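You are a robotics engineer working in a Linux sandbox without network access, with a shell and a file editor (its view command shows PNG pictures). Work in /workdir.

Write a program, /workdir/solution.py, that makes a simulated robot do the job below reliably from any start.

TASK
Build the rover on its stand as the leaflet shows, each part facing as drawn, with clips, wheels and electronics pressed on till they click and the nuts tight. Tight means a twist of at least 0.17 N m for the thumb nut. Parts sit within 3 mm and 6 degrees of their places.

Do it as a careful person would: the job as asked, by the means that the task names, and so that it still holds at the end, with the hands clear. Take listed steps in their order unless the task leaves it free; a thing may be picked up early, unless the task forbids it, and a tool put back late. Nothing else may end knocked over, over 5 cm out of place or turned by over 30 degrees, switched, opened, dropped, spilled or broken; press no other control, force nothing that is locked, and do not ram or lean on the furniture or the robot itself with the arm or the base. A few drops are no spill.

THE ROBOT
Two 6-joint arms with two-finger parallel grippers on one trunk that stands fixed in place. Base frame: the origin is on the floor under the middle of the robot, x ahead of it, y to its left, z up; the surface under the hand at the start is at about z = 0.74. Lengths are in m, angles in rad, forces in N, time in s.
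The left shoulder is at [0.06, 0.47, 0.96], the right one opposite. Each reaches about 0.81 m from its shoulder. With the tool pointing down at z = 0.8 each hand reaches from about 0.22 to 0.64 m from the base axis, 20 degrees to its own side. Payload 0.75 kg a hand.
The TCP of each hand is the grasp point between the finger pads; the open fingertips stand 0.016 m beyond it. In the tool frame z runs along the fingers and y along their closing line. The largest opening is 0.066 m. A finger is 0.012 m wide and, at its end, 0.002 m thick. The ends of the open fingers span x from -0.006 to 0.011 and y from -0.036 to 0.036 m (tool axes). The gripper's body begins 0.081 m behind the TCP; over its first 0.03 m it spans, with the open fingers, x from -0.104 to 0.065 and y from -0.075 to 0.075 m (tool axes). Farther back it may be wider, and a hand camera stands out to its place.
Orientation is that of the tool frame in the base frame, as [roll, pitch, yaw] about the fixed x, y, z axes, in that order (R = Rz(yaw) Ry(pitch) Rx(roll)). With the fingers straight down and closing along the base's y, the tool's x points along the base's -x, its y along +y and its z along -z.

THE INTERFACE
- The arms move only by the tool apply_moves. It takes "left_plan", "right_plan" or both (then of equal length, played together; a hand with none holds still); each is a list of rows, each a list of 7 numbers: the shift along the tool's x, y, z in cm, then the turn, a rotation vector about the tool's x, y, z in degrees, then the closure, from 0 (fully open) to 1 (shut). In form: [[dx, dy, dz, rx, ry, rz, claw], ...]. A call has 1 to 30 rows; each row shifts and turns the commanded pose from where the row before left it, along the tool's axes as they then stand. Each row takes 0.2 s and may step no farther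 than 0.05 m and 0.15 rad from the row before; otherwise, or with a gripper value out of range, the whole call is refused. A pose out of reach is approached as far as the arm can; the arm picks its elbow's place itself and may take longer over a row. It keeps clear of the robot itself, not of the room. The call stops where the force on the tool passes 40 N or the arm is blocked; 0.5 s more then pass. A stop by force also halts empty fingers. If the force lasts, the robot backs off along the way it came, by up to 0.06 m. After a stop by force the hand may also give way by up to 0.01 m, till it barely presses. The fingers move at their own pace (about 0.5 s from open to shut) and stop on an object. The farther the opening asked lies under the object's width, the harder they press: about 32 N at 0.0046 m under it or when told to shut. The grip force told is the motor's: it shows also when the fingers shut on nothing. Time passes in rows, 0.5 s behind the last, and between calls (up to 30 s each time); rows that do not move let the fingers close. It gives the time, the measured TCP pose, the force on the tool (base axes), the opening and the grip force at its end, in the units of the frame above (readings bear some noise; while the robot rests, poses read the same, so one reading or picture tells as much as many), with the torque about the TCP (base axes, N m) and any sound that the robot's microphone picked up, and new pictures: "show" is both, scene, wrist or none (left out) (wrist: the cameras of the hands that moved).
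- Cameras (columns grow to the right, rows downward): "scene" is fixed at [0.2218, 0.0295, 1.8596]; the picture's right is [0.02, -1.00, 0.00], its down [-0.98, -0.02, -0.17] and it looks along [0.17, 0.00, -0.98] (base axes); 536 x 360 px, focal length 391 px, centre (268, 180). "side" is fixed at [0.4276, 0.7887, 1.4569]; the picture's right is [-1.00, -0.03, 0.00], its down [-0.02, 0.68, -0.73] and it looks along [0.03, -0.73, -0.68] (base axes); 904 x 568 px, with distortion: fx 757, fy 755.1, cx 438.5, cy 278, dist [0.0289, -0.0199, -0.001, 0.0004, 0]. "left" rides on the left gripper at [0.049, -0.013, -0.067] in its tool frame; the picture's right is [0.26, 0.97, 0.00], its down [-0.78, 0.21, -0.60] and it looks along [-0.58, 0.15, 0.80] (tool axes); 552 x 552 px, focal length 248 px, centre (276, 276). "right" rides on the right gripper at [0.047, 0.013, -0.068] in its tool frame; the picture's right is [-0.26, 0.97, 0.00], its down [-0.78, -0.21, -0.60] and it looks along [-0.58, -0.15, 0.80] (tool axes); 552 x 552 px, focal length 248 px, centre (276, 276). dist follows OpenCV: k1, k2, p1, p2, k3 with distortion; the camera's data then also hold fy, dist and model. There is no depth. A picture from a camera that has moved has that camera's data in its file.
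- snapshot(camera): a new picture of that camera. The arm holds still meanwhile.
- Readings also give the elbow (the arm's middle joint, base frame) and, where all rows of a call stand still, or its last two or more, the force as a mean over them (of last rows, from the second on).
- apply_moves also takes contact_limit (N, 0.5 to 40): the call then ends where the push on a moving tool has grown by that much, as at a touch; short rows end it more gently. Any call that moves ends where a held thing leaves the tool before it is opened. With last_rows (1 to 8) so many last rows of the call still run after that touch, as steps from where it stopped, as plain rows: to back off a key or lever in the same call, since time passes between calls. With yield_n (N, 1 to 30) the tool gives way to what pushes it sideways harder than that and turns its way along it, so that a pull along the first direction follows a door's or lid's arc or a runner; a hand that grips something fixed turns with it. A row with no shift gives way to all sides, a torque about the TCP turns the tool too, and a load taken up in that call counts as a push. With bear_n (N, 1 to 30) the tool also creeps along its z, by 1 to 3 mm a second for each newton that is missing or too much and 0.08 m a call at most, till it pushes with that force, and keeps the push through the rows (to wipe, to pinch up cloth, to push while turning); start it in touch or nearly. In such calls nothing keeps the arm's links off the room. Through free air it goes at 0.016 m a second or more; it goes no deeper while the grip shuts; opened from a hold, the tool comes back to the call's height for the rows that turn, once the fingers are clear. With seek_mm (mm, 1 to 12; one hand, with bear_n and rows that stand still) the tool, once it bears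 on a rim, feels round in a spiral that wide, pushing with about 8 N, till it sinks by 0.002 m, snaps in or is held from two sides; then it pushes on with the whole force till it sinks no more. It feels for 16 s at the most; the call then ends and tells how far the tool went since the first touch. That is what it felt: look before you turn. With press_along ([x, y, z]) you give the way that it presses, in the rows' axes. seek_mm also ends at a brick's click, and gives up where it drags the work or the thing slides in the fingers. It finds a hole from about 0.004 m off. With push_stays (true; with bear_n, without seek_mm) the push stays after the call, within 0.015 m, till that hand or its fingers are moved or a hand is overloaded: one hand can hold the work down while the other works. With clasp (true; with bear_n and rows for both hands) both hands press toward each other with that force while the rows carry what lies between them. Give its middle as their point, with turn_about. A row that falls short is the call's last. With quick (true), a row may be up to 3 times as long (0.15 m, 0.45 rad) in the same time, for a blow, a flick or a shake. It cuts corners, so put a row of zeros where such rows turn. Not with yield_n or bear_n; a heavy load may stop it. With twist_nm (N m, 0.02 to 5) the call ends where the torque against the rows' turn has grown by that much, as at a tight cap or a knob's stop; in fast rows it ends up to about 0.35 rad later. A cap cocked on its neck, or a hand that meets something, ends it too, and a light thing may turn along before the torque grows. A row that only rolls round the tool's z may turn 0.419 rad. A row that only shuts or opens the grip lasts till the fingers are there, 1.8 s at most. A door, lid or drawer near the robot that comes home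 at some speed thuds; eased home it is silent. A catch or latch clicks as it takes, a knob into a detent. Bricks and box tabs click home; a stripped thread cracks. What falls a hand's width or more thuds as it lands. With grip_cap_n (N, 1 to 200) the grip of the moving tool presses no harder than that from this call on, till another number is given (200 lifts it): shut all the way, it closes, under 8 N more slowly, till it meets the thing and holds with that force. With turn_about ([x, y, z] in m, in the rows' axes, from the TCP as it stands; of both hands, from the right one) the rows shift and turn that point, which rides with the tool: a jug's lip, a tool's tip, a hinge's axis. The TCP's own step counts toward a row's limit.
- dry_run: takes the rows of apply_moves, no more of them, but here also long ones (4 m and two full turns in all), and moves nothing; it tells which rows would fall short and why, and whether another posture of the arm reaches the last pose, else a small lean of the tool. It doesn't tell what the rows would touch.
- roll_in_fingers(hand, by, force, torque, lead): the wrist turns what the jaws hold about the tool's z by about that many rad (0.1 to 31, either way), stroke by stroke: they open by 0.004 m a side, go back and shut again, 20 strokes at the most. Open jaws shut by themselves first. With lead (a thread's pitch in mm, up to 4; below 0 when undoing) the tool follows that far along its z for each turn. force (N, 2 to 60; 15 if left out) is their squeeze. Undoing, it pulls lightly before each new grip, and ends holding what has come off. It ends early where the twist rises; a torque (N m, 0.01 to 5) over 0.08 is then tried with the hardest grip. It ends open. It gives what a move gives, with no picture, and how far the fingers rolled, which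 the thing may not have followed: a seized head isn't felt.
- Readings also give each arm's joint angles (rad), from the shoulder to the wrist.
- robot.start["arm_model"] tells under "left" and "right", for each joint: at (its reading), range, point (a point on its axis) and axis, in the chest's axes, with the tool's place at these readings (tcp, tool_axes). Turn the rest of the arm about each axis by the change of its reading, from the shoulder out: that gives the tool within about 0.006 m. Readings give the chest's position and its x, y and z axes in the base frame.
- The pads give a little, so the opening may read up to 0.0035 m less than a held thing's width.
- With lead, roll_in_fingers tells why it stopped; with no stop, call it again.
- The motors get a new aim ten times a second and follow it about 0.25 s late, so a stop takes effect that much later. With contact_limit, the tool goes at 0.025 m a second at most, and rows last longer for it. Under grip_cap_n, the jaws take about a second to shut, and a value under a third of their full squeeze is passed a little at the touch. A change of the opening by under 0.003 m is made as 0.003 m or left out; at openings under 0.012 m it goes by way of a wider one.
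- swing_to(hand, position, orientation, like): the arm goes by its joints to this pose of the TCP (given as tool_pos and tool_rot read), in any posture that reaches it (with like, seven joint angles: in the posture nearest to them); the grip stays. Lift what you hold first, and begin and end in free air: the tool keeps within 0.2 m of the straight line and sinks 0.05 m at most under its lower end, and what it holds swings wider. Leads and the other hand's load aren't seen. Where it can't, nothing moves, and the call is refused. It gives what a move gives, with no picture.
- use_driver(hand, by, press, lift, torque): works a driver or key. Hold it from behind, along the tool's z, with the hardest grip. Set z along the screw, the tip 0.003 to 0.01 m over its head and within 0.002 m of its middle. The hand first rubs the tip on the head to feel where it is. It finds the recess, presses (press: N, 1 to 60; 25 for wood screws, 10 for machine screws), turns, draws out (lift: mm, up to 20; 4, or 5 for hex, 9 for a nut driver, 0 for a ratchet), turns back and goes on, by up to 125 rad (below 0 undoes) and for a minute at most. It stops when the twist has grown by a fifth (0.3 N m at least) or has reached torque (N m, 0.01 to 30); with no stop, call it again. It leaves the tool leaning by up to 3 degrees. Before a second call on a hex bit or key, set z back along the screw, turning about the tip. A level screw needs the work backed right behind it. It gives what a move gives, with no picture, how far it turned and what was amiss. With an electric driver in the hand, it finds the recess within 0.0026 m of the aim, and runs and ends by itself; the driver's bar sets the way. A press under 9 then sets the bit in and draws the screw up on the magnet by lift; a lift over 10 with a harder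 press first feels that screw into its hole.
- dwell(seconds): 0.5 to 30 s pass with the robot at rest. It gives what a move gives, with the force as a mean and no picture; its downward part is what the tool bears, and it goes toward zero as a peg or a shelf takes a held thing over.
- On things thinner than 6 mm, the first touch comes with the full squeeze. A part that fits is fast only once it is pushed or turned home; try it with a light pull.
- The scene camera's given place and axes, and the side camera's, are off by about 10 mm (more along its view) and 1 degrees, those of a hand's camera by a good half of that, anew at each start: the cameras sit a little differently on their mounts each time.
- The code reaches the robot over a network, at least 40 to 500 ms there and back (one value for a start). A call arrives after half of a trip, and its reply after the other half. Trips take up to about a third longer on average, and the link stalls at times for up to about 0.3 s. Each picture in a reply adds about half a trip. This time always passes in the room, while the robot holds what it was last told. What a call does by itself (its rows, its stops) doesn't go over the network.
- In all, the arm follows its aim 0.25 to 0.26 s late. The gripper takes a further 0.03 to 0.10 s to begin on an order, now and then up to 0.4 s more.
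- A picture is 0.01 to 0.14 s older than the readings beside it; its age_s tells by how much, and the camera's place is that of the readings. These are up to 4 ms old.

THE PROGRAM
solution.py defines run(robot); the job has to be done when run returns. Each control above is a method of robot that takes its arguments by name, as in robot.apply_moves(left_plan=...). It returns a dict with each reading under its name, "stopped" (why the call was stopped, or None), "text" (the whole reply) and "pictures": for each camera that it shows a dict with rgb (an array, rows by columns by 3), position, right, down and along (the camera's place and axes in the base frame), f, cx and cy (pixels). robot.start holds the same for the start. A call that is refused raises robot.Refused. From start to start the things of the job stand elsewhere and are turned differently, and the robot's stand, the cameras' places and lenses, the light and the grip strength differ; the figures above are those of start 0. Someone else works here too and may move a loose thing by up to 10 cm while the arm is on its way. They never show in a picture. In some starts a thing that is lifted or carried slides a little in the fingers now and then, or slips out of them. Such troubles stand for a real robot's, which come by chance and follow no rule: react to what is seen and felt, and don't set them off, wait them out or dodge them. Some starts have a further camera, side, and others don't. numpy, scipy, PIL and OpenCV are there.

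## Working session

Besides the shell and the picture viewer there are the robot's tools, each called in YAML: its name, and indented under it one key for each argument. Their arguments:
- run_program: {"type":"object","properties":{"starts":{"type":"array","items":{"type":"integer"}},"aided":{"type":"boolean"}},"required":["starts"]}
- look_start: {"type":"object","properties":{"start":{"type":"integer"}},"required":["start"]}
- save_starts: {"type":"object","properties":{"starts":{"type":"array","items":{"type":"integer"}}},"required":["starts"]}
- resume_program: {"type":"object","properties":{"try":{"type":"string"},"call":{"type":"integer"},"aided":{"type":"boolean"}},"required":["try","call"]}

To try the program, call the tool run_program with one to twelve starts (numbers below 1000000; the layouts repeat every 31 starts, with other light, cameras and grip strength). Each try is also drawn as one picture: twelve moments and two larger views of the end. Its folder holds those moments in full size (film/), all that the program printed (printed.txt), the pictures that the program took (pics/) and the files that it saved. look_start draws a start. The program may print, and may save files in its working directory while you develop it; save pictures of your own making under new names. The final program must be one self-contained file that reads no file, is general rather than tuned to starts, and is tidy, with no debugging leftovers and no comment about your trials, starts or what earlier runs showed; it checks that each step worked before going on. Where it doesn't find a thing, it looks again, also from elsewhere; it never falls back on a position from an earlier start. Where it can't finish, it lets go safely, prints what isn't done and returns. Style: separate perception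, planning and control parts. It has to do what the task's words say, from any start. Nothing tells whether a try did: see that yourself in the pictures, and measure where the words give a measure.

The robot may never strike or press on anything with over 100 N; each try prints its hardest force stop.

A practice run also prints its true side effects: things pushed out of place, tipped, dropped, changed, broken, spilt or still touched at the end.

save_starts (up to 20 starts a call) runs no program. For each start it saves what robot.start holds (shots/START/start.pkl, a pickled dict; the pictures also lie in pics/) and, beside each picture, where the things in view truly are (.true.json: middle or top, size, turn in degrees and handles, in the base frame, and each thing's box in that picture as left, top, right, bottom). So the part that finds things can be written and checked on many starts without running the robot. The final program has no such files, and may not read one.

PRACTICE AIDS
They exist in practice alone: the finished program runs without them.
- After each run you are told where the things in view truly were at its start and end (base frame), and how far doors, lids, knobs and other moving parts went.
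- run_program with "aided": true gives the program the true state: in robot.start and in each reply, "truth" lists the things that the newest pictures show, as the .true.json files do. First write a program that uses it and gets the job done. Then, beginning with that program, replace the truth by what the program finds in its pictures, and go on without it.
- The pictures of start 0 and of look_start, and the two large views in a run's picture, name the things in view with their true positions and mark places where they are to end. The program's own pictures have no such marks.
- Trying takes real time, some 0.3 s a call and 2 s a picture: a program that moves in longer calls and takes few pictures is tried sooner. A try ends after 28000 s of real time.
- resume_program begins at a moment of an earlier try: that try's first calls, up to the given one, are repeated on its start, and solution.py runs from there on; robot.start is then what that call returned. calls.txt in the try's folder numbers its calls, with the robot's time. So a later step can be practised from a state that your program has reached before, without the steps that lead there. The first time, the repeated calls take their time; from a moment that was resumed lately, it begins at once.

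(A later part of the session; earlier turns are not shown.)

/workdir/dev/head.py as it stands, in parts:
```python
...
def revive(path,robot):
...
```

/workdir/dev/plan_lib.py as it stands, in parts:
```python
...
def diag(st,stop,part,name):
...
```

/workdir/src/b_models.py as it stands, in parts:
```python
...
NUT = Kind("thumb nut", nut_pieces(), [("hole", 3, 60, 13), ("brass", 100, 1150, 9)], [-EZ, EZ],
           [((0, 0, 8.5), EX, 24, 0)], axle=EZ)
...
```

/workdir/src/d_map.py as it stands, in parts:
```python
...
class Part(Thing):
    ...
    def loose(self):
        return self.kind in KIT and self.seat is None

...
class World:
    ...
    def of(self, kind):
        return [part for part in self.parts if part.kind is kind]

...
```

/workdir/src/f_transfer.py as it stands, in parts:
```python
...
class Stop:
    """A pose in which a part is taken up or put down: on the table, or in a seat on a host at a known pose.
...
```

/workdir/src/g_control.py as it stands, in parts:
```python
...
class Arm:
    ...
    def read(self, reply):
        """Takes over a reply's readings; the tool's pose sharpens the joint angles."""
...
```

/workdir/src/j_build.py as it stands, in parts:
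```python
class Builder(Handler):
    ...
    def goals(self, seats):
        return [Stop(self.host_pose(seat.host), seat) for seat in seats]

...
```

View /workdir/runs/038_start45/film.png

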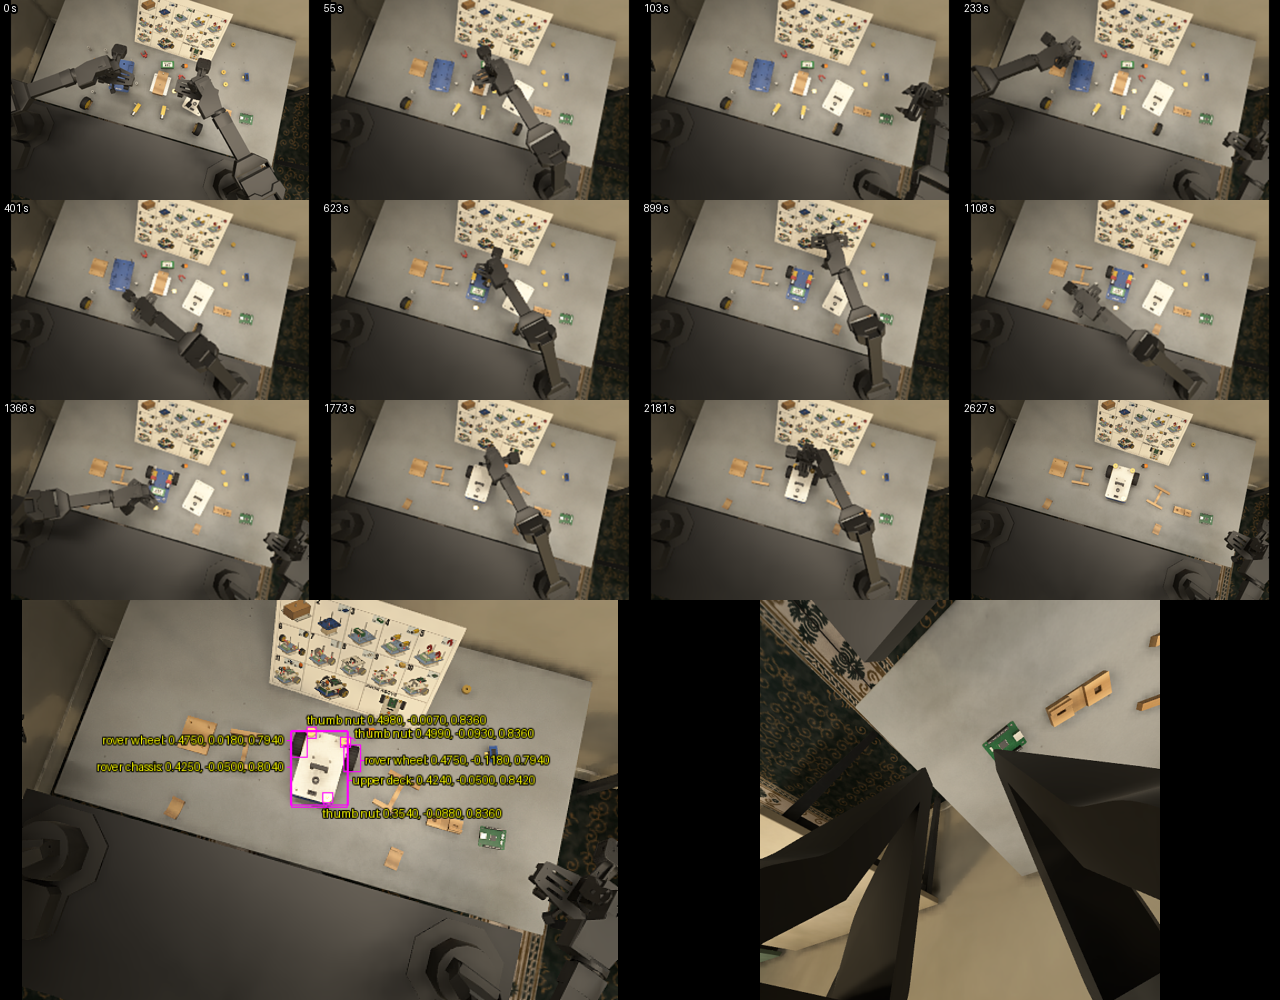

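```bash
cd /workdir; cat src/a_geometry.py | sed -n 95,214p; cat src/b_zrobot.py
```

```text
def gap(A, B):
    """Shift and turn, in the outer frame, that lead from pose A to pose B."""
    return np.r_[B[:3, 3] - A[:3, 3], rotvec(B[:3, :3] @ A[:3, :3].T)]


def blend(A, B, share):
    return twist(gap(A, B) * share, A[:3, 3]) @ A


def wrap(angle):
    return (angle + np.pi) % (2 * np.pi) - np.pi


def along(axis, u, v, w):
    """Points from coordinates across (u, v) and along (w) a named axis."""
    u, v, w = np.broadcast_arrays(u, v, w)
    order = {"x": (w, u, v), "y": (u, w, v), "z": (u, v, w)}[axis]
    return np.stack(order, -1).reshape(-1, 3).astype(float)


def box(x, y, z):
    return np.array(list(itertools.product(x, y, z)), float)


def lathe(profile, at=(0, 0), axis="z", sides=16):
    """Corners of a round body, from (radius, height) pairs."""
    a = np.arange(sides) * 2 * np.pi / sides
    r, h = np.array(profile, float).T[:, :, None]
    r = r * 2 / (1 + np.cos(np.pi / sides))
    return along(axis, at[0] + r * np.cos(a), at[1] + r * np.sin(a), h)


def rod(radius, span, at=(0, 0), axis="z", sides=16):
    return lathe([(radius, span[0]), (radius, span[1])], at, axis, sides)


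def slab(half_x, half_y, radius, z):
    """Corners of a plate with rounded corners."""
    a = (np.arange(4)[:, None] + np.linspace(0, 1, 5)).ravel() * np.pi / 2
    sx, sy = np.repeat([1, -1, -1, 1], 5), np.repeat([1, 1, -1, -1], 5)
    x, y = sx * (half_x - radius) + radius * np.cos(a), sy * (half_y - radius) + radius * np.sin(a)
    return along("z", x, y, np.array(z, float)[:, None])


class Solid:
    """A convex body of one material."""

    def __init__(self, corners, material):
        self.corners, self.material = corners, material
        hull = ConvexHull(corners)
        _, first = np.unique(hull.equations.round(5), axis=0, return_index=True)
        self.normals, self.offsets = hull.equations[first, :3], hull.equations[first, 3]
        self.centre = (corners.min(0) + corners.max(0)) / 2
        self.radius = np.linalg.norm(corners - self.centre, axis=1).max()
        self.edges = []
        for f, (triangle, beside) in enumerate(zip(hull.simplices, hull.neighbors)):
            for k, g in enumerate(beside):
                n1, n2 = hull.equations[f, :3], hull.equations[g, :3]
                if g > f and n1 @ n2 < 0.99999:
                    self.edges.append((triangle[k - 1], triangle[k - 2], n1, n2))


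class Shape:
    """A rigid thing made of convex solids, with points spread along its edges."""

    def __init__(self, pieces, spacing=2.0):
        self.pieces, self.solids = pieces, [Solid(corners, material) for corners, material in pieces]
        self.corners = np.vstack([s.corners for s in self.solids])
        self.low, self.high = self.corners.min(0), self.corners.max(0)
        self.centre = (self.low + self.high) / 2
        self.radius = np.linalg.norm(self.corners - self.centre, axis=1).max()
        self.centres = np.array([s.centre for s in self.solids])
        self.radii = np.array([s.radius for s in self.solids])
        rows, start = [], 0
        for number, solid in enumerate(self.solids):
            for i, j, n1, n2 in solid.edges:
                length = norm(solid.corners[i] - solid.corners[j])
                count = max(1, round(length / spacing))
                if length > 0.3:
                    rows += [(start + i, start + j, number, (k + 0.5) / count, length / count, *n1, *n2)
                             for k in range(count)]
            start += len(solid.corners)
        rows = np.array(rows)
        self.ends, self.owner = rows[:, :2].astype(int), rows[:, 2].astype(int)
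        self.share, self.length = rows[:, 3:4], rows[:, 4]
        self.n1, self.n2 = rows[:, 5:8], rows[:, 8:11]
        a, b = self.corners[self.ends[:, 0]], self.corners[self.ends[:, 1]]
        self.points, self.tangents = a + (b - a) * self.share, unit(b - a)
        self.sharp = (self.n1 * self.n2).sum(1) < np.cos(35 * DEG)
        self.probes = np.vstack([self.corners, self.points])
        self.planes = np.vstack([np.c_[s.normals, s.offsets] for s in self.solids])
        self.faces = np.array([len(s.normals) for s in self.solids])

    def distances(self, points, chosen=None):
        """How far points (own frame) lie outside each solid, or each chosen one; never more than it really is."""
        chosen = np.ones(len(self.solids), bool) if chosen is None else chosen
        planes, faces = self.planes[np.repeat(chosen, self.faces)], self.faces[chosen]
        return np.maximum.reduceat(planes[:, :3] @ points.T + planes[:, 3:], np.cumsum(faces) - faces, axis=0)

    def cast(self, origin, rays):
        """Distance, solid and normal of the first hit of unit rays (own frame)."""
        distance, owner = np.full(len(rays), np.inf), np.full(len(rays), -1)
        normal = np.zeros((len(rays), 3))
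        to = self.centres - origin
        ahead = to @ rays.T
        near = ((to ** 2).sum(1) - self.radii ** 2)[:, None] < ahead * np.abs(ahead)
        for number in np.flatnonzero(near.any(1)):
            solid, index = self.solids[number], np.flatnonzero(near[number])
            slope = rays[index] @ solid.normals.T
            slope[np.abs(slope) < 1e-12] = 1e-12
            t = -(solid.normals @ origin + solid.offsets) / slope
            entry = np.where(slope < 0, t, -np.inf)
            face = entry.argmax(1)
            first = entry[np.arange(len(index)), face]
            hit = (first < np.where(slope > 0, t, np.inf).min(1)) & (first > 0) & (first < distance[index])
            index = index[hit]
            distance[index], owner[index], normal[index] = first[hit], number, solid.normals[face[hit]]
        return distance, owner, normal


# ======================================================================================
# Model of the robot
# ======================================================================================

HANDS = ("left", "right")
OPENING = 66.0
FINGERTIP, PAD = np.array([3.0, 0.0, 16.0]), np.array([3.0, 0.0, 12.0])


def turns(axis, angles):
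    """Rotations about one coordinate axis."""
    R = np.zeros(np.shape(angles) + (3, 3))
    i, j = (axis + 1) % 3, (axis + 2) % 3
    R[..., axis, axis], R[..., i, i], R[..., j, j] = 1, np.cos(angles), np.cos(angles)
    R[..., j, i], R[..., i, j] = np.sin(angles), -np.sin(angles)
    return R


class Chain:
    """Kinematics of one arm: waist, shoulder, elbow and a wrist of three joints. Works on batches."""

    AXES = (2, 1, 1, 2, 1, 2)
    LINKS = np.array([(0, 0, 0), (59.6, 0, 300), (0, 0, 300), (0, 0, 0), (0, 0, 0), (0, 0, 200)])
    LOW = np.array([-2.0, -1.7, 0.4, -2.95, 0.25, -2.97])
    HIGH = np.array([2.0, 1.205, 2.9, 2.95, 2.13, 2.97])
    MASSES = {1: (0.8, (20, 0, 200)), 2: (0.75, (0, 0, 170)), 5: (0.75, (-20, 0, 90))}

    def __init__(self, shoulder):
        self.shoulder = np.array(shoulder, float)

    def links(self, q):
        """A point on each joint's axis, the axes, the weight's torque about them (N m) and the tool's pose."""
        q = np.asarray(q, float)
        R, p = np.broadcast_to(np.eye(3), q.shape[:-1] + (3, 3)), np.broadcast_to(self.shoulder, q.shape[:-1] + (3,))
        origins, axes, torque = np.zeros(q.shape + (3,)), np.zeros(q.shape + (3,)), np.zeros(q.shape)
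        for j, axis in enumerate(self.AXES):
            origins[..., j, :], axes[..., j, :] = p, R[..., axis]
            R = R @ turns(axis, q[..., j])
            if j in self.MASSES:
                mass, centre = self.MASSES[j]
                lever = (p + R @ np.array(centre, float))[..., None, :] - origins
                torque += 0.00981 * mass * (axes[..., 1] * lever[..., 0] - axes[..., 0] * lever[..., 1])
            p = p + R @ self.LINKS[j]
        T = np.zeros(q.shape[:-1] + (4, 4))
        T[..., :3, :3], T[..., :3, 3], T[..., 3, 3] = R, p, 1
        return origins, axes, torque, T

    def tool(self, q):
        return self.links(q)[3]

    def solve(self, T):
        """Joint angles for tool poses; a pose too far away is neared with the elbow at its limit, which allows() rejects."""
        wrist = T[..., :3, 3] - self.LINKS[5, 2] * T[..., :3, 2] - self.shoulder
        upper, fore, crank = norm(self.LINKS[1]), self.LINKS[2, 2], np.arctan2(self.LINKS[1, 0], self.LINKS[1, 2])
        bend = np.arccos(np.clip(((wrist ** 2).sum(-1) - upper ** 2 - fore ** 2) / (2 * upper * fore), -1, 1))
        bend = np.maximum(bend, self.LOW[2] - crank - 1e-6)
        waist, elbow = np.arctan2(wrist[..., 1], wrist[..., 0]), bend + crank
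        shoulder = (np.arctan2(np.hypot(wrist[..., 0], wrist[..., 1]), wrist[..., 2]) - crank
                    - np.arctan2(fore * np.sin(bend), upper + fore * np.cos(bend)))
        M = turns(1, -shoulder - elbow) @ turns(2, -waist) @ T[..., :3, :3]
        return np.stack([waist, shoulder, elbow, np.arctan2(M[..., 1, 2], M[..., 0, 2]),
                         np.arccos(np.clip(M[..., 2, 2], -1, 1)), np.arctan2(M[..., 2, 1], -M[..., 2, 0])], -1)

    def allows(self, q):
        return ((q > self.LOW) & (q < self.HIGH)).all(-1)

    def strain(self, q):
        """How awkward postures are: close to a limit, stretched or with the wrist nearly straight."""
        room = np.minimum(q - self.LOW, self.HIGH - q)
        cost = (np.clip(1 - room / [0.2, 0.15, 0.35, 0.5, 0.4, 0.2], 0, 1) ** 2).sum(-1) + 0.1 * np.abs(q[..., 3])
        return np.where(self.allows(q), cost, np.inf)


def finger_pieces(opening, margin=0.0):
    """The tapering ends of both fingers, in the tool's frame."""
    wider = margin * np.array([-1, 1])
    return [(np.vstack([box((-2, 8) + wider, k * (opening / 2 + np.array([0.15, 1.75]) + wider), (16 + margin,)),
                        box((-18.6, 17.7) + 2 * wider, k * (opening / 2 + np.array([4.5, 22.2]) + 2 * wider), (-32,))]),
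             "black") for k in SIDES]


def finger_root_pieces(opening):
    levels = [((-18.6, 17.7), (4.5, 22.2), -32), ((-25, 28), (5, 25), -41), ((-28, 28), (6, 25), -55),
              ((-20, 20), (3, 25), -73)]
    return [(np.vstack([box(x, k * (opening / 2 + np.array(y)), (z,)) for x, y, z in levels]), "black") for k in SIDES]


def finger_shape(opening, margin=0.0):
    return Shape(finger_pieces(opening, margin), 1.5)


def finger_root_shape(opening):
    return Shape(finger_root_pieces(opening), 50)


@functools.lru_cache(maxsize=None)
def gripper_shape(hand, opening):
    """Fingers, rail, motor, wrist, the housing behind and the camera in front."""
    camera = -15 if hand == "left" else 15
    body = [box((-24, 24), (-78, 78), (-102, -70)), box((-38, 30), (-30, 30), (-225, -100)),
            np.vstack([box((-109,), (-26, 26), (-120, -86)), box((-36,), (-26, 26), (-145, -100))]),
            np.vstack([box((43, 70), (camera - 15, camera + 15), (-95, -64)),
                       box((22,), (camera - 7, camera + 7), (-90, -76))])]
    return Shape(finger_pieces(opening) + finger_root_pieces(opening) + [(corners, "black") for corners in body], 5)


@functools.lru_cache(maxsize=None)
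def limb_shape():
    """Upper arm or forearm, from the joint at its root, in short lengths."""
    return Shape([(rod(42, (z, z + 40), sides=8), "black") for z in range(-20, 280, 40)], 50)


def trunk_shape():
    """The platform that carries the arms, and their feet."""
    feet = [(rod(105, (800, 990), (60, 470 * k)), "black") for k in SIDES]
    return Shape(feet + [(box((-100, 182), (-680, 680), (760, 845)), "black")], 20)
```

```bash
cd /workdir; cat dev/lib.py dev/head.py dev/t_full.py res.py build.sh; cat dev/plan_all.py; cat tmp/par.sh
```

```text
import sys,pickle,json,os,time,glob
sys.path[:0]=['/workdir/tmp']
for f in sorted(glob.glob('/workdir/src/*.py')): exec(compile(open(f).read(),f,'exec'))
exec(compile(open('/workdir/dev/head.py').read(),'head','exec'))
from mont import mont
from lst2 import things as truth
np.set_printoptions(precision=2,suppress=True,linewidth=200)
def overlay(p,outs,sc=2,size=None,pad=25,label=''):
    uv=np.vstack([p.project(o.points()) for o in outs]+[np.zeros((0,2))])
    if not len(uv): uv=np.array([[200,200],[300,300.]])
    c=(uv.min(0)+uv.max(0))/2;half=np.ptp(uv,axis=0).max()/2+pad
    if size: sc=size/(2*half)
    M=np.array([[sc,0,-(c[0]-half)*sc],[0,sc,-(c[1]-half)*sc]])
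    im=cv2.warpAffine(p.rgb[...,::-1].copy(),M,(int(2*half*sc+.5),)*2,flags=cv2.INTER_CUBIC)
    for o in outs:
        if not len(o.index):continue
        t=o.misses(0.9)[1]
        for q,tt in zip(p.project(o.points())@M[:,:2].T+M[:,2],t):
            cv2.circle(im,tuple((q*16).astype(int)),10,(0,255,0) if tt>0.3 else (0,0,255),-1,cv2.LINE_AA,4)
    cv2.putText(im,'%s %s'%(label,' '.join('%.2f'%o.quality() for o in outs[:4])),(5,20),0,0.6,(0,255,255),2)
    return im
def start(s): return pickle.load(open(f'/workdir/shots/{s}/start.pkl','rb'))
import pickle as _pickle, os as _os, time as _time, sys as _sys, traceback as _tb
np.set_printoptions(precision=2,suppress=True,linewidth=220)
_LOG=[None];_CALLS=[0];_T0=_time.process_time();_SIM=[0]
def note(*a):
    s=f'[{_CALLS[0]} {_SIM[0]:.0f}s cpu{_time.process_time()-_T0:.0f}] '+' '.join(str(x) for x in a)
    if _LOG[0]: _LOG[0].write(s+'\n');_LOG[0].flush()
    else: print(s)
_MOVES=[]
def note_move(arm,q,way): _MOVES.append((_CALLS[0],arm.hand,q,way,arm.reading,arm.command,arm.force,arm.trim.copy()))
class Recorder:
    def __init__(s,robot):
        s.robot=robot;s.start=robot.start;s.Refused=robot.Refused;s.f=open('tape.pkl','wb');s.dump('start',{},robot.start)
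    def dump(s,name,k,r):
        r=dict(r)
        if name!='start' and r.get('pictures'): r['pictures']={c:{a:(cv2.imencode('.png',b)[1] if a=='rgb' else b) for a,b in p.items()} for c,p in r['pictures'].items()}
        _pickle.dump((_CALLS[0],name,k,r),s.f);s.f.flush()
    def __getattr__(s,name):
        def call(**k):
            _CALLS[0]+=1
            r=getattr(s.robot,name)(**k);_SIM[0]=r.get('time_s',_SIM[0]);s.dump(name,k,r);return r
        return call
def read_tape(path):
    out=[]
    with open(path,'rb') as f:
        while True:
            try: out.append(_pickle.load(f))
            except (EOFError,_pickle.UnpicklingError): return out
def unpack(r):
    r=dict(r)
    if r.get('pictures'): r['pictures']={c:{a:(cv2.imdecode(b,1) if a=='rgb' and b.ndim<3 else b) for a,b in p.items()} for c,p in r['pictures'].items()}
    return r
class Replay:
    class Refused(Exception): pass
    class End(BaseException): pass
    def __init__(s,path,at=None):
        s.tape=read_tape(path+'/tape.pkl');s.start=s.tape[0][3];s.k=0
        if at is not None: s.k=[t[0] for t in s.tape].index(at)
    def __getattr__(s,name):
        def call(**k):
            s.k+=1
            if s.k>=len(s.tape): raise s.End()
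            n,nm,kk,r=s.tape[s.k];_CALLS[0]=n;_SIM[0]=r.get('time_s',_SIM[0])
            assert nm==name,(n,nm,name)
            return unpack(r)
        return call
class _P(_pickle.Pickler):
    def persistent_id(s,o):
        if isinstance(o,(Recorder,Replay)): return ('robot',)
        if isinstance(o,Kind): return ('kind',o.name)
        if isinstance(o,type) and globals().get(o.__name__) is o and o.__module__==Kind.__module__: return ('class',o.__name__)
        if isinstance(o,Shape):
            for k in globals().values():
                if isinstance(k,Kind):
                    if k.shape is o: return ('shape',k.name)
                    if k.body is o: return ('body',k.name)
    def reducer_override(s,o):
        if type(o).__module__==Kind.__module__ and not isinstance(o,type) and hasattr(o,'__dict__') and globals().get(type(o).__name__) is type(o):
            import copyreg
            return copyreg._reconstructor,(type(o),object,None),o.__dict__
        return NotImplemented
def save_state(o,path):
    with open(path,'wb') as f: _P(f).dump((_CALLS[0],o))
def load_state(path,robot=None):
    kinds={k.name:k for k in globals().values() if isinstance(k,Kind)}
    class U(_pickle.Unpickler):
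        def persistent_load(s,p):
            return robot if p[0]=='robot' else globals()[p[1]] if p[0]=='class' else kinds[p[1]] if p[0]=='kind' else getattr(kinds[p[1]],p[0])
    n,o=U(open(path,'rb')).load();_CALLS[0]=n;return o
def note_look(st,arm,picture,focus):
    if not _LOG[0]: return
    _os.makedirs('looks',exist_ok=True)
    things=[Part(p.kind,p.T) for p in st.world.parts if picture.share_seen(p)>0.1 and norm(p.middle()-picture.T[:3,3])<350]
    if arm.held: things.append(Part(arm.held.kind,picture.T@inv(arm.calibration.mount())@arm.held.T))
    save_state((picture.T,picture.f,picture.centre,arm.hand,picture.opening,arm.calibration.mount(),things,arm.held is not None),f'looks/{_CALLS[0]}.pkl')
def checkpoint(st):
    if _LOG[0]: save_state(st,f'state{_CALLS[0]}.pkl');note('checkpoint',sum(st.filled(s) for s in st.seats))
def revive(path,robot):
    st=load_state(path,robot);st.__class__=Builder;old=getattr(st,'seats',[]);st.seats=[x for step in assembly_steps() for x in step]
    st.__dict__.setdefault('cleared',set());st.world.__dict__.setdefault('around_deck',[]);st.prepared=True;st.retired=False
    for p in st.world.parts+[s.part for s in st.world.sightings]:
        p.__dict__.setdefault('levels',None);p.__dict__.setdefault('absences',0);p.__dict__.setdefault('turned',0);p.__dict__.setdefault('fast',p.seat is not None)
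        if p.seat is not None and p.seat not in st.seats: p.seat=min([x for x in st.seats if x.kind is p.kind],key=lambda x:norm((x.T-p.seat.T)[:3,3]))
    for a in st.arms:
        c=a.calibration
        for k,v in dict(aim=a.reading,bias=np.zeros(3),sounds='').items(): a.__dict__.setdefault(k,v)
        if not hasattr(a,'told'): a.restart(a.command,True)
        if a.bias.ndim==1: a.bias=np.eye(4)
        if not hasattr(c,'local'): c.local,c.local_doubt,c.locality=np.zeros(6),np.diag(c.LOCAL_SPREAD**2),np.zeros(6)
    return st
def run(robot):
    _LOG[0]=open('log.txt','w');robot=Recorder(robot)
    st=Builder(robot)
    try:
        st.work()
        if st.world.of(CHASSIS) and st.world.of(CHASSIS)[0].seat and not st.holder():
            measure(st)
            for a in st.arms: st.go(a,a.home)
    except Exception: note(_tb.format_exc());print('FAILED')
#!/usr/bin/env python3
# res.py RUN:CALL:SEATS[:code] ... : dev build that resumes from saved states (picked by sim time); SEATS = slice or list
import sys,glob,os,re
cases=[]
for a in sys.argv[1:]:
    run,call,seats,*code=a.split(':',3);d=glob.glob('/workdir/runs/%03d_*'%int(run.split('_')[0])+(run.split('_')[1] if '_' in run else ''))[0]
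    t=[float(l.split()[1]) for l in open(d+'/calls.txt') if l.split() and l.split()[0]==call][0]
    seats=[int(x) for x in seats.split(',')] if ',' in seats else list(range(int(seats)))
    cases.append((t,f'{d}/state{call}.pkl',seats,code[0] if code else 'pass'));print(os.path.basename(d),call,t)
open('/workdir/tmp/tail.py','w').write(f'''
def run(robot):
    _LOG[0]=open('log.txt','w');robot=Recorder(robot)
    t,path,seats,code=min({cases!r},key=lambda c:abs(c[0]-robot.start['time_s']))
    try:
        st=revive(path,robot);exec(code,globals(),dict(st=st))
        for k in seats:
            if not st.filled(st.seats[k]) and not st.fill(st.seats[k]): break
        else: exec(code.partition('#after ')[2],globals(),dict(st=st))
    except Exception: note(_tb.format_exc());print('FAILED')
''')
os.system('cd /workdir && ./build.sh dev/t_meas.py tmp/tail.py')
#!/bin/bash
# build.sh TAIL  -> dev build ; build.sh -> final build
cd /workdir
if [ -n "$1" ]; then cat src/*.py dev/head.py "$@" > solution.py; else cat src/*.py | grep -v '  #D$' > solution.py; fi
python3 -c "import ast;ast.parse(open('solution.py').read())"
# plan_all.py S.. [-v] [-k KIND]: whole assembly, planning only
exec(open('/workdir/dev/plan_lib.py').read())
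args=sys.argv[1:];verbose='-v' in args;only=[globals()[a] for a in args if a.isupper()]
_LOG[0]=open('/dev/null','w');checkpoint=lambda st:None
def desc(v): return f"{v.arm.hand[0]}w{v.grasp.width:.0f}t{angle_between(v.T[:3, 2], -EZ) / DEG:.0f}"
for s in [a for a in args if a.isdigit()]:
    st=stock(s);W=st.world;line=[];t0=time.time();print('=====',s,'stand',W.of(STAND)[0].T[:2,3].round(),'missing',[k.name for k in st.missing()])
    def take(v,p): st.cur=(v,p)
    def park(v): p=st.cur[1];p.T=v.stop.becomes.T;st.cleared.discard(p);line.append(f'({p.kind.name[-6:]} {desc(st.cur[0])})')
    def mount(v,h,*a): p=st.cur[1];p.T=v.stop.T;p.seat=v.stop.seat;line.append(f'{p.kind.name[-6:]} {desc(v)}')
    st.take,st.park,st.mount,st.take_stock,st.update_map=take,park,mount,(lambda *a:None),(lambda:None)
    for seat in st.seats:
        loose=[p for p in W.of(seat.kind) if p.loose()]
        if not loose: continue
        try:
            if only and seat.kind not in only: raise Trouble('skip')
            for k in range(10):
                st.advance(seat)
                if st.filled(seat): break
            else: raise Trouble('LOOP')
        except Trouble as t:
            if str(t)!='skip':
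                print('  FAIL',seat.kind.name,seat.T[:2,3],t)
                if verbose: diag(st,Stop(loose[0].T),loose[0],'PICK');diag(st,st.goals([seat])[0],loose[0],'SEAT')
            loose[0].T=st.goals([seat])[0].T;loose[0].seat=seat
    print('  %d transfers %.0fs:'%(len(line),time.time()-t0),', '.join(line if '-a' in args else [l for l in line if l[0]=='(']),flush=True)
#!/bin/bash
# par.sh "S list" args : plan_all on two cores
export OMP_NUM_THREADS=1 OPENBLAS_NUM_THREADS=1; cd /workdir; l="$1"; shift
echo $l | tr ' ' '\n' | xargs -P2 -I{} sh -c "python3 dev/plan_all.py {} $* > tmp/pl{}.txt 2>&1"; for s in $l; do cat tmp/pl$s.txt; done
```

```bash
cd /workdir; cat dev/plan_lib.py; cat > tmp/d1.py <<'E'
exec(open('/workdir/dev/plan_lib.py').read())
st=revive('/workdir/runs/038_start45/state1037.pkl',None)
nut=[p for p in st.world.of(NUT) if p.loose()][0];print(nut.T)
seat=st.seats[16]
diag(st,Stop(nut.T),nut,'PICK');diag(st,st.goals([seat])[0],nut,'SEAT')
E
python3 tmp/d1.py 2>&1 | cut -c1-200 | head -40
```

```text
exec(open('/workdir/dev/lib.py').read())
import collections
def stock(s):
    fs=sorted(glob.glob(f'/workdir/stocks/{s}.pkl'))
    st=load_state(fs[0]) if fs else load_state(f'/workdir/tmp/found{s}.pkl')[0]
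    st.__class__=Builder;st.seats=[x for step in assembly_steps() for x in step];W=st.world;st.cleared=set()
    for p in W.parts: p.seat=None;p.part=None;p.levels=None;p.absences=0
    for p in W.clutter: p.part=None
    for a in st.arms:
        c=a.calibration;a.held=None;a.chain=c.chain=Chain(a.chain.shoulder)
        if not hasattr(c,'local'): c.local,c.local_doubt,c.locality=np.zeros(6),np.diag(c.LOCAL_SPREAD**2),np.zeros(6)
    W.clutter[0]=Thing(trunk_shape(),np.eye(4))
    if not fs: W.table=np.vstack([p.middle() for p in W.parts if p.kind is not LEAFLET]+[apply(W.of(LEAFLET)[0].T,[(0,-200,0),(0,200,0)])])
    return st
def diag(st,stop,part,name):
    K=part.kind;W=st.world
    holds=[(a,g) for a in st.arms for g in grasps_of(K)];room=Room(W.obstacles(part))
    tr=Transfers(K,holds,stop,[],[stop],room,room);c=tr.cost[0];out=collections.defaultdict(collections.Counter)
    for y,h in zip(*np.nonzero(np.isfinite(c))):
        a,g=holds[h];T=stop.poses(K)[0][y]@g.T;sh=gripper_shape(a.hand,g.opening)
        why={(o.part.kind.name if o.part else 'clutter') for r in (0,18,45) for o,d in room.within(Thing(sh,pose(r*EZ)@T),1)}
        if height_over_table(Thing(sh,T))<0.7: why.add('table')
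        t=angle_between(T[:3,2],-EZ)/DEG*(-1 if T[2,0]>0 else 1)
        out[a.hand[0],round(g.width),int(round(t/10)*10)][','.join(sorted(w[:5] for w in why)) or 'OK']+=1
    print('   ',name,stop.T[:3,3].round(),'up',stop.T[2,:3].round(1),' '.join(f"{k[0]}w{k[1]}t{k[2]}:"+('OK%d'%v['OK'] if 'OK' in v else '/'.join(list(v)[:2])) for k,v in sorted(out.items())))
[[   0.     -1.      0.03  755.54]
 [   1.      0.     -0.   -367.12]
 [   0.      0.03    1.    735.97]
 [   0.      0.      0.      1.  ]]
    PICK [ 756. -367.  736.] up [0. 0. 1.] rw24t-40:table rw24t-30:table rw24t40:table
    SEAT [350. -13. 830.] up [-0. -0.  1.] lw24t-70:OK2 lw24t-60:OK15 lw24t-50:OK16 lw24t-40:OK20 lw24t-30:OK22 lw24t-20:OK27 lw24t-10:OK38 lw24t0:OK44 lw24t10:OK41 lw24t20:OK30 lw24t30:OK23 lw24t40:O
```

```bash
cd /workdir; cat src/d_map.py
```

```text
# ======================================================================================
# Perception: the map of the table, and the arms' calibration against it
# ======================================================================================

def soften(information, covariance):
    """Information that is left when a further error is added."""
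    return np.linalg.solve(np.eye(6) + information @ covariance, information)


class Calibration:
    """What parts one arm's readings from the truth: joint offsets, bending under weight and the camera's mount."""

    SPREAD = np.r_[np.array([1.2, 1.2, 1.2, 2, 2, 3.5]) * DEG, 1e-6, 0.0015, 0.003, 0.01, 0.015, 1e-6,
                   [7] * 3, [0.7 * DEG] * 3]
    LOCAL_SPREAD = np.array([1.2, 1.2, 1.5, 3, 3, 4]) / 1000

    def __init__(self, chain, mount):
        self.chain, self.first_mount = chain, mount
        self.values, self.prior = np.zeros(18), np.diag(self.SPREAD ** -2)
        self.local, self.local_doubt, self.locality = np.zeros(6), np.diag(self.LOCAL_SPREAD ** 2), np.zeros(6)

    def nearness(self, q):
        """How much the local offsets, which come from the last pictures, still say about a posture."""
        return np.exp(-(((q - self.locality) / [0.5, 0.5, 0.5, 1.2, 1.0, 2.0]) ** 2).sum(-1, keepdims=True))

    def error(self, q, local=True):
        return self.values[:6] + self.values[6:12] * self.chain.links(q)[2] + local * self.nearness(q) * self.local

    def true(self, reading):
        return reading + self.error(reading)

    def reading(self, q):
        return q - self.error(q - self.values[:6])

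    def mount(self):
        return twist(self.values[12:], FINGERTIP) @ self.first_mount

    def camera(self, reading):
        return self.chain.tool(self.true(reading)) @ self.mount()

    def slopes(self, readings, points):
        """How points that ride with the camera move and turn with each value."""
        origins, axes, torque, T = self.chain.links(readings + self.error(readings, local=False))
        joints = carried_along(points[:, None], origins, axes)
        tool_axes, tip = T[:, :3, :3].transpose(0, 2, 1), T[:, :3, :3] @ FINGERTIP + T[:, :3, 3]
        shifts = np.concatenate([tool_axes, 0 * tool_axes], -1)
        slopes = [joints, joints * torque[..., None], shifts, carried_along(points[:, None], tip[:, None], tool_axes)]
        return T @ self.mount(), np.concatenate(slopes, 1).transpose(0, 2, 1)

    def localise(self, reading, terms):
        """Updates the local offsets by the slopes, weights and misses of one picture's sightings."""
        kept = 0.93 * self.nearness(reading)
        information = np.linalg.inv(kept ** 2 * self.local_doubt + (1 - kept ** 2) * np.diag(self.LOCAL_SPREAD ** 2))
        pull = information @ (kept * self.local)
        for slope, weights, miss in terms:
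            information, pull = information + slope.T @ weights @ slope, pull + slope.T @ weights @ miss
        self.local_doubt, self.locality = np.linalg.inv(information), reading
        self.local = self.local_doubt @ pull

    def find_fingers(self, pictures):
        """Takes the camera's mount from where the open fingers show, against the background of several pictures."""
        view = copy.copy(pictures[0])
        view.levels, view.hidden = np.mean([p.levels for p in pictures], 0).astype(np.uint16), 0 * view.hidden
        fingers, fits = Thing(finger_shape(OPENING), np.eye(4)), []
        for depth in (-12, -6, 0, 6, 12):
            view.T = self.first_mount
            for _, T in match_poses(view, fingers.shape, [pose(view.T[:3, 2] * depth)], 20, level=False):
                view.T = inv(T) @ self.first_mount
                fit = Fit([(view, fingers)], [Tie(view, 7, 0.6 * DEG)]).run(8)
                fits.append((fit.quality(fingers)[0], view.T, fit.information))
        quality, self.first_mount, information = max(fits, key=lambda entry: entry[0])
        note("fingers", round(quality, 2), self.first_mount[:3, 3])  #D
        L = lever(self.first_mount[:3, 3] - FINGERTIP)
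        self.prior[12:, 12:] = soften(L.T @ information @ L, np.diag(np.repeat([0.3, 0.4 * DEG], 3) ** 2))


class WristPicture(Picture):
    """A picture from a hand's camera, with the fingers left out."""

    def __init__(self, data, calibration, reading, opening, holding):
        super().__init__(data)
        self.calibration, self.reading, self.opening, self.holding = calibration, reading, opening, holding
        self.screen()

    def place(self):
        self.T = self.calibration.camera(self.reading)

    def screen(self):
        self.place()
        tool = inv(self.calibration.mount())
        joints = self.calibration.chain.links(self.calibration.true(self.reading))[0][1:4]
        limbs = [Thing(limb_shape(), pose(a, turn_onto(EZ, b - a))) for a, b in zip(joints, joints[1:])]
        self.hidden = self.cover([Thing(finger_root_shape(self.opening), self.T @ tool), *limbs], 10)
        if self.holding:
            self.riders = [Thing(finger_shape(self.opening, 0.7), tool)]
        else:
            self.hidden |= self.cover([Thing(finger_shape(self.opening, 0.7), self.T @ tool)], 2)


class Part(Thing):
    """A thing of a known kind. seat: where it sits on the rover; levels: poses that tell its height and lean there."""

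    def __init__(self, kind, T, seat=None, levels=None):
        super().__init__(kind.shape, T)
        self.kind, self.body, self.seat, self.levels = kind, kind.body, seat, levels
        self.absences, self.fast, self.turned = 0, False, 0.0

    def middle(self):
        return apply(self.T, self.shape.centre)

    def loose(self):
        return self.kind in KIT and self.seat is None

    def solid(self):
        return Thing(self.body, self.T, self)


class Load(Part):
    """A part in a hand. Its poses are in the tool's frame; the anchor is where it was when last it moved there."""

    def __init__(self, kind, T, grip, width):
        """grip: the tool's pose in the part's frame with the pinched faces flat between the fingers."""
        super().__init__(kind, T)
        self.anchor, self.pinch, self.across, self.width = self.T, apply(grip, PAD), grip[:3, 1], width
        self.refused = False

    def settle(self, picture, others):
        """Takes its pose from a picture in which the fingers have just shut on it where it lay."""
        tool = picture.T @ inv(picture.calibration.mount())
        centred = pose((0, -apply(self.T, self.pinch)[1], 0)) @ self.T
        results = []
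        for T in (centred, spin(self.squaring(), PAD) @ centred):
            thing = Thing(self.shape, tool @ T)
            ties = [Tie(thing, (1.5, 1.5, 0.4), np.array([1, 1, 4]) * DEG, at=pose(apply(tool, PAD)))]
            results.append((Fit([(picture, thing)], ties, others).run(8, 500).quality(thing)[0], inv(tool) @ thing.T))
        quality, T = max(results, key=lambda entry: entry[0])
        note("settle", round(quality, 2), gap(self.T, T) * [1, 1, 1, 57, 57, 57], "pinch at", apply(T, self.pinch))  #D
        self.T = self.anchor = T

    def squaring(self):
        """The turn by which the fingers bring the pinched faces flat against themselves."""
        return rotvec(turn_onto(self.T[:3, :3] @ self.across, EY))

    def follow(self, picture, others):
        """Takes its pose from a picture, allowing for a slip. Returns how well the picture bears it out."""
        tool = picture.T @ inv(picture.calibration.mount())

        def fit(T, shift, turn, reach):
            thing = Thing(self.shape, tool @ T)
            ties = [Tie(thing, shift, np.array(turn) * DEG, at=tool @ pose(PAD))]
            return Fit([(picture, thing)], ties, others).run(reach, 500).quality(thing)[0], inv(tool) @ thing.T

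        firm = fit(self.anchor, 0.3, 0.4, 3)
        slipped = fit(self.anchor, (3, 0.5, 3), (1.5, 8, 1.5), 10)
        if max(firm[0], slipped[0]) < 0.4:
            tries = [pose(shift) @ spin(angle * DEG * EY, PAD) @ self.anchor
                     for angle in (-24, -12, 0, 12, 24) for shift in (0 * EZ, 5 * EZ)]
            slipped = max([slipped] + [fit(T, (4, 0.5, 4), (2, 8, 2), 12) for T in tries], key=lambda entry: entry[0])
        quality, self.T = firm
        before, after = (picture.project(apply(tool @ T, self.shape.points)) for T in (self.anchor, slipped[1]))
        moved = np.linalg.norm(after - before, axis=1)[picture.shows(before)]
        if slipped[0] > max(firm[0] + 0.04, 0.3) and (not len(moved) or moved.mean() > 1.6):
            quality, self.T = slipped
            note("SLIP", gap(self.anchor, self.T) * [1, 1, 1, 57, 57, 57], round(firm[0], 2), round(quality, 2), moved.mean())  #D
            self.anchor = self.T
        note("load", self.kind.name, round(quality, 2), gap(self.anchor, self.T) * [1, 1, 1, 57, 57, 57], "free", gap(self.anchor, slipped[1]) * [1, 1, 1, 57, 57, 57], round(slipped[0], 2))  #D
        picture.riders.append(Thing(self.body, inv(picture.calibration.mount()) @ self.T))
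        return quality


class Sighting:
    """Where one picture shows a part, relative to the camera."""

    def __init__(self, outline, part):
        picture = outline.picture
        self.calibration, self.reading, self.part = picture.calibration, picture.reading, part
        self.seen, information = outline.evidence()
        ray = inv(self.seen)[:3, 3] - part.shape.centre
        extent = np.ptp(picture.project(outline.points()), axis=0).mean() + 1
        floor = np.diag(np.repeat([0.2 + 0.001 * norm(ray), 0.2 * DEG + 0.3 / extent], 3) ** 2)
        floor[:3, :3] += np.outer(ray, ray) * (0.5 / extent) ** 2
        if part.kind.axle is not None:
            floor[3:, 3:] += 1e4 * np.outer(part.kind.axle, part.kind.axle)
        self.information = soften(information, floor)

    def repeated_by(self, picture, within=0.15):
        return picture.calibration is self.calibration and np.abs(picture.reading - self.reading).max() < within


class World:
    """What stands where, as far as the pictures have told."""

    def __init__(self, calibrations):
        self.calibrations, self.sightings = calibrations, []
        self.parts, self.clutter, self.table = [], [Thing(trunk_shape(), np.eye(4))], np.zeros((0, 3))
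        self.around_deck = []

    def of(self, kind):
        return [part for part in self.parts if part.kind is kind]

    def add(self, part):
        """Enters a part that was found. The table reaches at least that far, and a cradle under it will stay."""
        self.parts.append(part)
        self.table = np.vstack([self.table, part.middle()])
        footing = pose((*part.T[:2, 3], TABLE_Z), rot(np.arctan2(part.T[1, 0], part.T[0, 0]) * EZ))
        if part.kind.cradle and abs(part.T[2, 3] - part.kind.perches[0][2, 3]) < 2.5:
            self.clutter.append(Thing(part.kind.cradle, footing))
        if part.kind is DECK and not self.around_deck:
            self.around_deck.append(Thing(Shape([(slab(100, 130, 60, (0, 15)), "wood")], 8), footing))

    def unsafe(self):
        """Where nothing should be put down: around the rover, and where the deck's rest may lie hidden."""
        return [Thing(rover_shadow(True), self.of(STAND)[0].T)] + self.around_deck * (not self.of(DECK_REST))

    def remove(self, part):
        self.parts.remove(part)

    def moved(self, part, T):
        """Gives a part a new pose; its earlier sightings stay with the old one."""
        ghost = copy.copy(part)
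        for sighting in self.sightings:
            sighting.part = ghost if sighting.part is part else sighting.part
        part.T, part.absences = T, 0

    def obstacles(self, without=None, clutter=True):
        return [part.solid() for part in self.parts if part is not without] + self.clutter * clutter

    def register(self, picture, reach=4, parts=None, slack=1.0):
        """Sets a picture's camera by the known parts in it, and notes where it shows them. Returns their qualities."""
        parts = [part for part in (self.parts if parts is None else parts)
                 if picture.share_seen(part) > 0.15 and norm(part.middle() - picture.T[:3, 3]) < 12 * part.shape.radius + 200]
        stand_ins = [Thing(part.shape, part.T) for part in parts]
        ties = [Tie(picture, 2 * slack, 0.4 * DEG * slack)] + [Tie(thing, slack, slack * DEG) for thing in stand_ins]
        others = [part for part in self.parts if part not in parts]
        fit = Fit([(picture, thing) for thing in stand_ins], ties, others).run(reach, 400)
        qualities = {}
        for part, outline in zip(parts, fit.outlines):
            if outline.weight.sum() > 6:
                qualities[part] = outline.quality()
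                if qualities[part] > 0.4:
                    self.sightings = [s for s in self.sightings if not (s.part is part and s.repeated_by(picture))]
                    self.sightings.append(Sighting(outline, part))
                    part.absences = 0
                elif qualities[part] < 0.2 and outline.weight.sum() > 15:
                    part.absences += 1
        return qualities

    def observe(self, picture, focus, thorough):
        """Corrects the arm's pose by a picture, going mainly by one part; if thorough, also the whole map."""
        qualities = self.register(picture)
        if thorough:
            self.adjust(1)
        sightings = [sighting for sighting in self.sightings if sighting.reading is picture.reading]
        if qualities.get(focus, 0) <= 0.4:
            sightings += [sighting for sighting in self.sightings if sighting.part is focus and sighting.repeated_by(picture, 0.25)]
        doubt = np.diag(np.repeat([0.5, 0.5 * DEG], 3) ** 2)
        picture.calibration.localise(picture.reading, [
            (-slope[:, :6], weights if part is focus else soften(weights, doubt), miss)
            for part, slope, weights, miss in self.terms(sightings, 6.0)])
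        picture.place()
        note("observe", " ".join(f"{'*' * (s.part is focus)}{s.part.kind.name[:5]}:{qualities.get(s.part, 0):.2f}({s.miss[0]:.1f},{s.miss[1]:.1f},{s.miss[2]:.1f})" for s in sightings), "low", [(p.kind.name[:5], round(q, 2)) for p, q in qualities.items() if q <= 0.4], "local", picture.calibration.local * 1000)  #D
        return qualities

    def adjust(self, rounds=3):
        """Finds the calibrations and the parts' poses that agree best with all sightings."""
        parts = list(dict.fromkeys(sighting.part for sighting in self.sightings))
        first = 18 * len(self.calibrations)
        slots = {part: first + 6 * k + np.arange(6) for k, part in enumerate(parts)}
        for turn in range(rounds):
            leniency = 4.0 * 3 ** (rounds - 1 - turn)
            information, pull = np.zeros((first + 6 * len(parts),) * 2), np.zeros(first + 6 * len(parts))
            for number, calibration in enumerate(self.calibrations):
                own = 18 * number + np.arange(18)
                information[np.ix_(own, own)] += calibration.prior
                pull[own] -= calibration.prior @ calibration.values
                sightings = [sighting for sighting in self.sightings if sighting.calibration is calibration]
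                for part, slope, weights, miss in self.terms(sightings, leniency):
                    index = np.r_[own, slots[part]]
                    information[np.ix_(index, index)] += slope.T @ weights @ slope
                    pull[index] -= slope.T @ weights @ miss
            for part, index in slots.items():
                weights, miss = self.lying(part, leniency)
                information[index, index] += weights + np.repeat([30.0, 0.3], 3) ** -2
                pull[index] += weights * miss
            change = np.linalg.solve(information, pull)
            for number, calibration in enumerate(self.calibrations):
                calibration.values = calibration.values + change[18 * number:18 * number + 18]
            for part, index in slots.items():
                part.T = twist(change[index], part.T[:3, 3]) @ part.T

    @staticmethod
    def terms(sightings, leniency):
        """For each of some sightings by one arm: its part, and the slope, weights and size of its miss."""
        if not sightings:
            return
        cameras, slopes = sightings[0].calibration.slopes(np.array([s.reading for s in sightings]),
                                                          np.array([s.part.T[:3, 3] for s in sightings]))
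        for sighting, camera, slope in zip(sightings, cameras, slopes):
            seen = camera @ sighting.seen
            T = sighting.part.T if sighting.part.kind.axle is None else sighting.part.kind.nearest(sighting.part.T, seen)
            axes = np.kron(np.eye(2), seen[:3, :3])
            miss, weights = gap(seen, T), axes @ sighting.information @ axes.T
            sighting.miss, sighting.chi = miss, miss @ weights @ miss  #D
            yield sighting.part, np.c_[-slope, np.eye(6)], weights / (1 + miss @ weights @ miss / leniency ** 2), miss

    @staticmethod
    def lying(part, leniency):
        """Weights and misses of a part's height and lean, if it seems to lie flat."""
        miss = gap(part.T, part.kind.settled(part.T, part.levels))
        weights = np.array([0, 0, 0.3 ** -2, (0.2 * DEG) ** -2, (0.2 * DEG) ** -2, 0])
        if part.kind not in (STAND, LEAFLET):
            weights = weights / (1 + weights @ miss ** 2 / (1.5 * leniency) ** 2) ** 2
        return weights, miss
```

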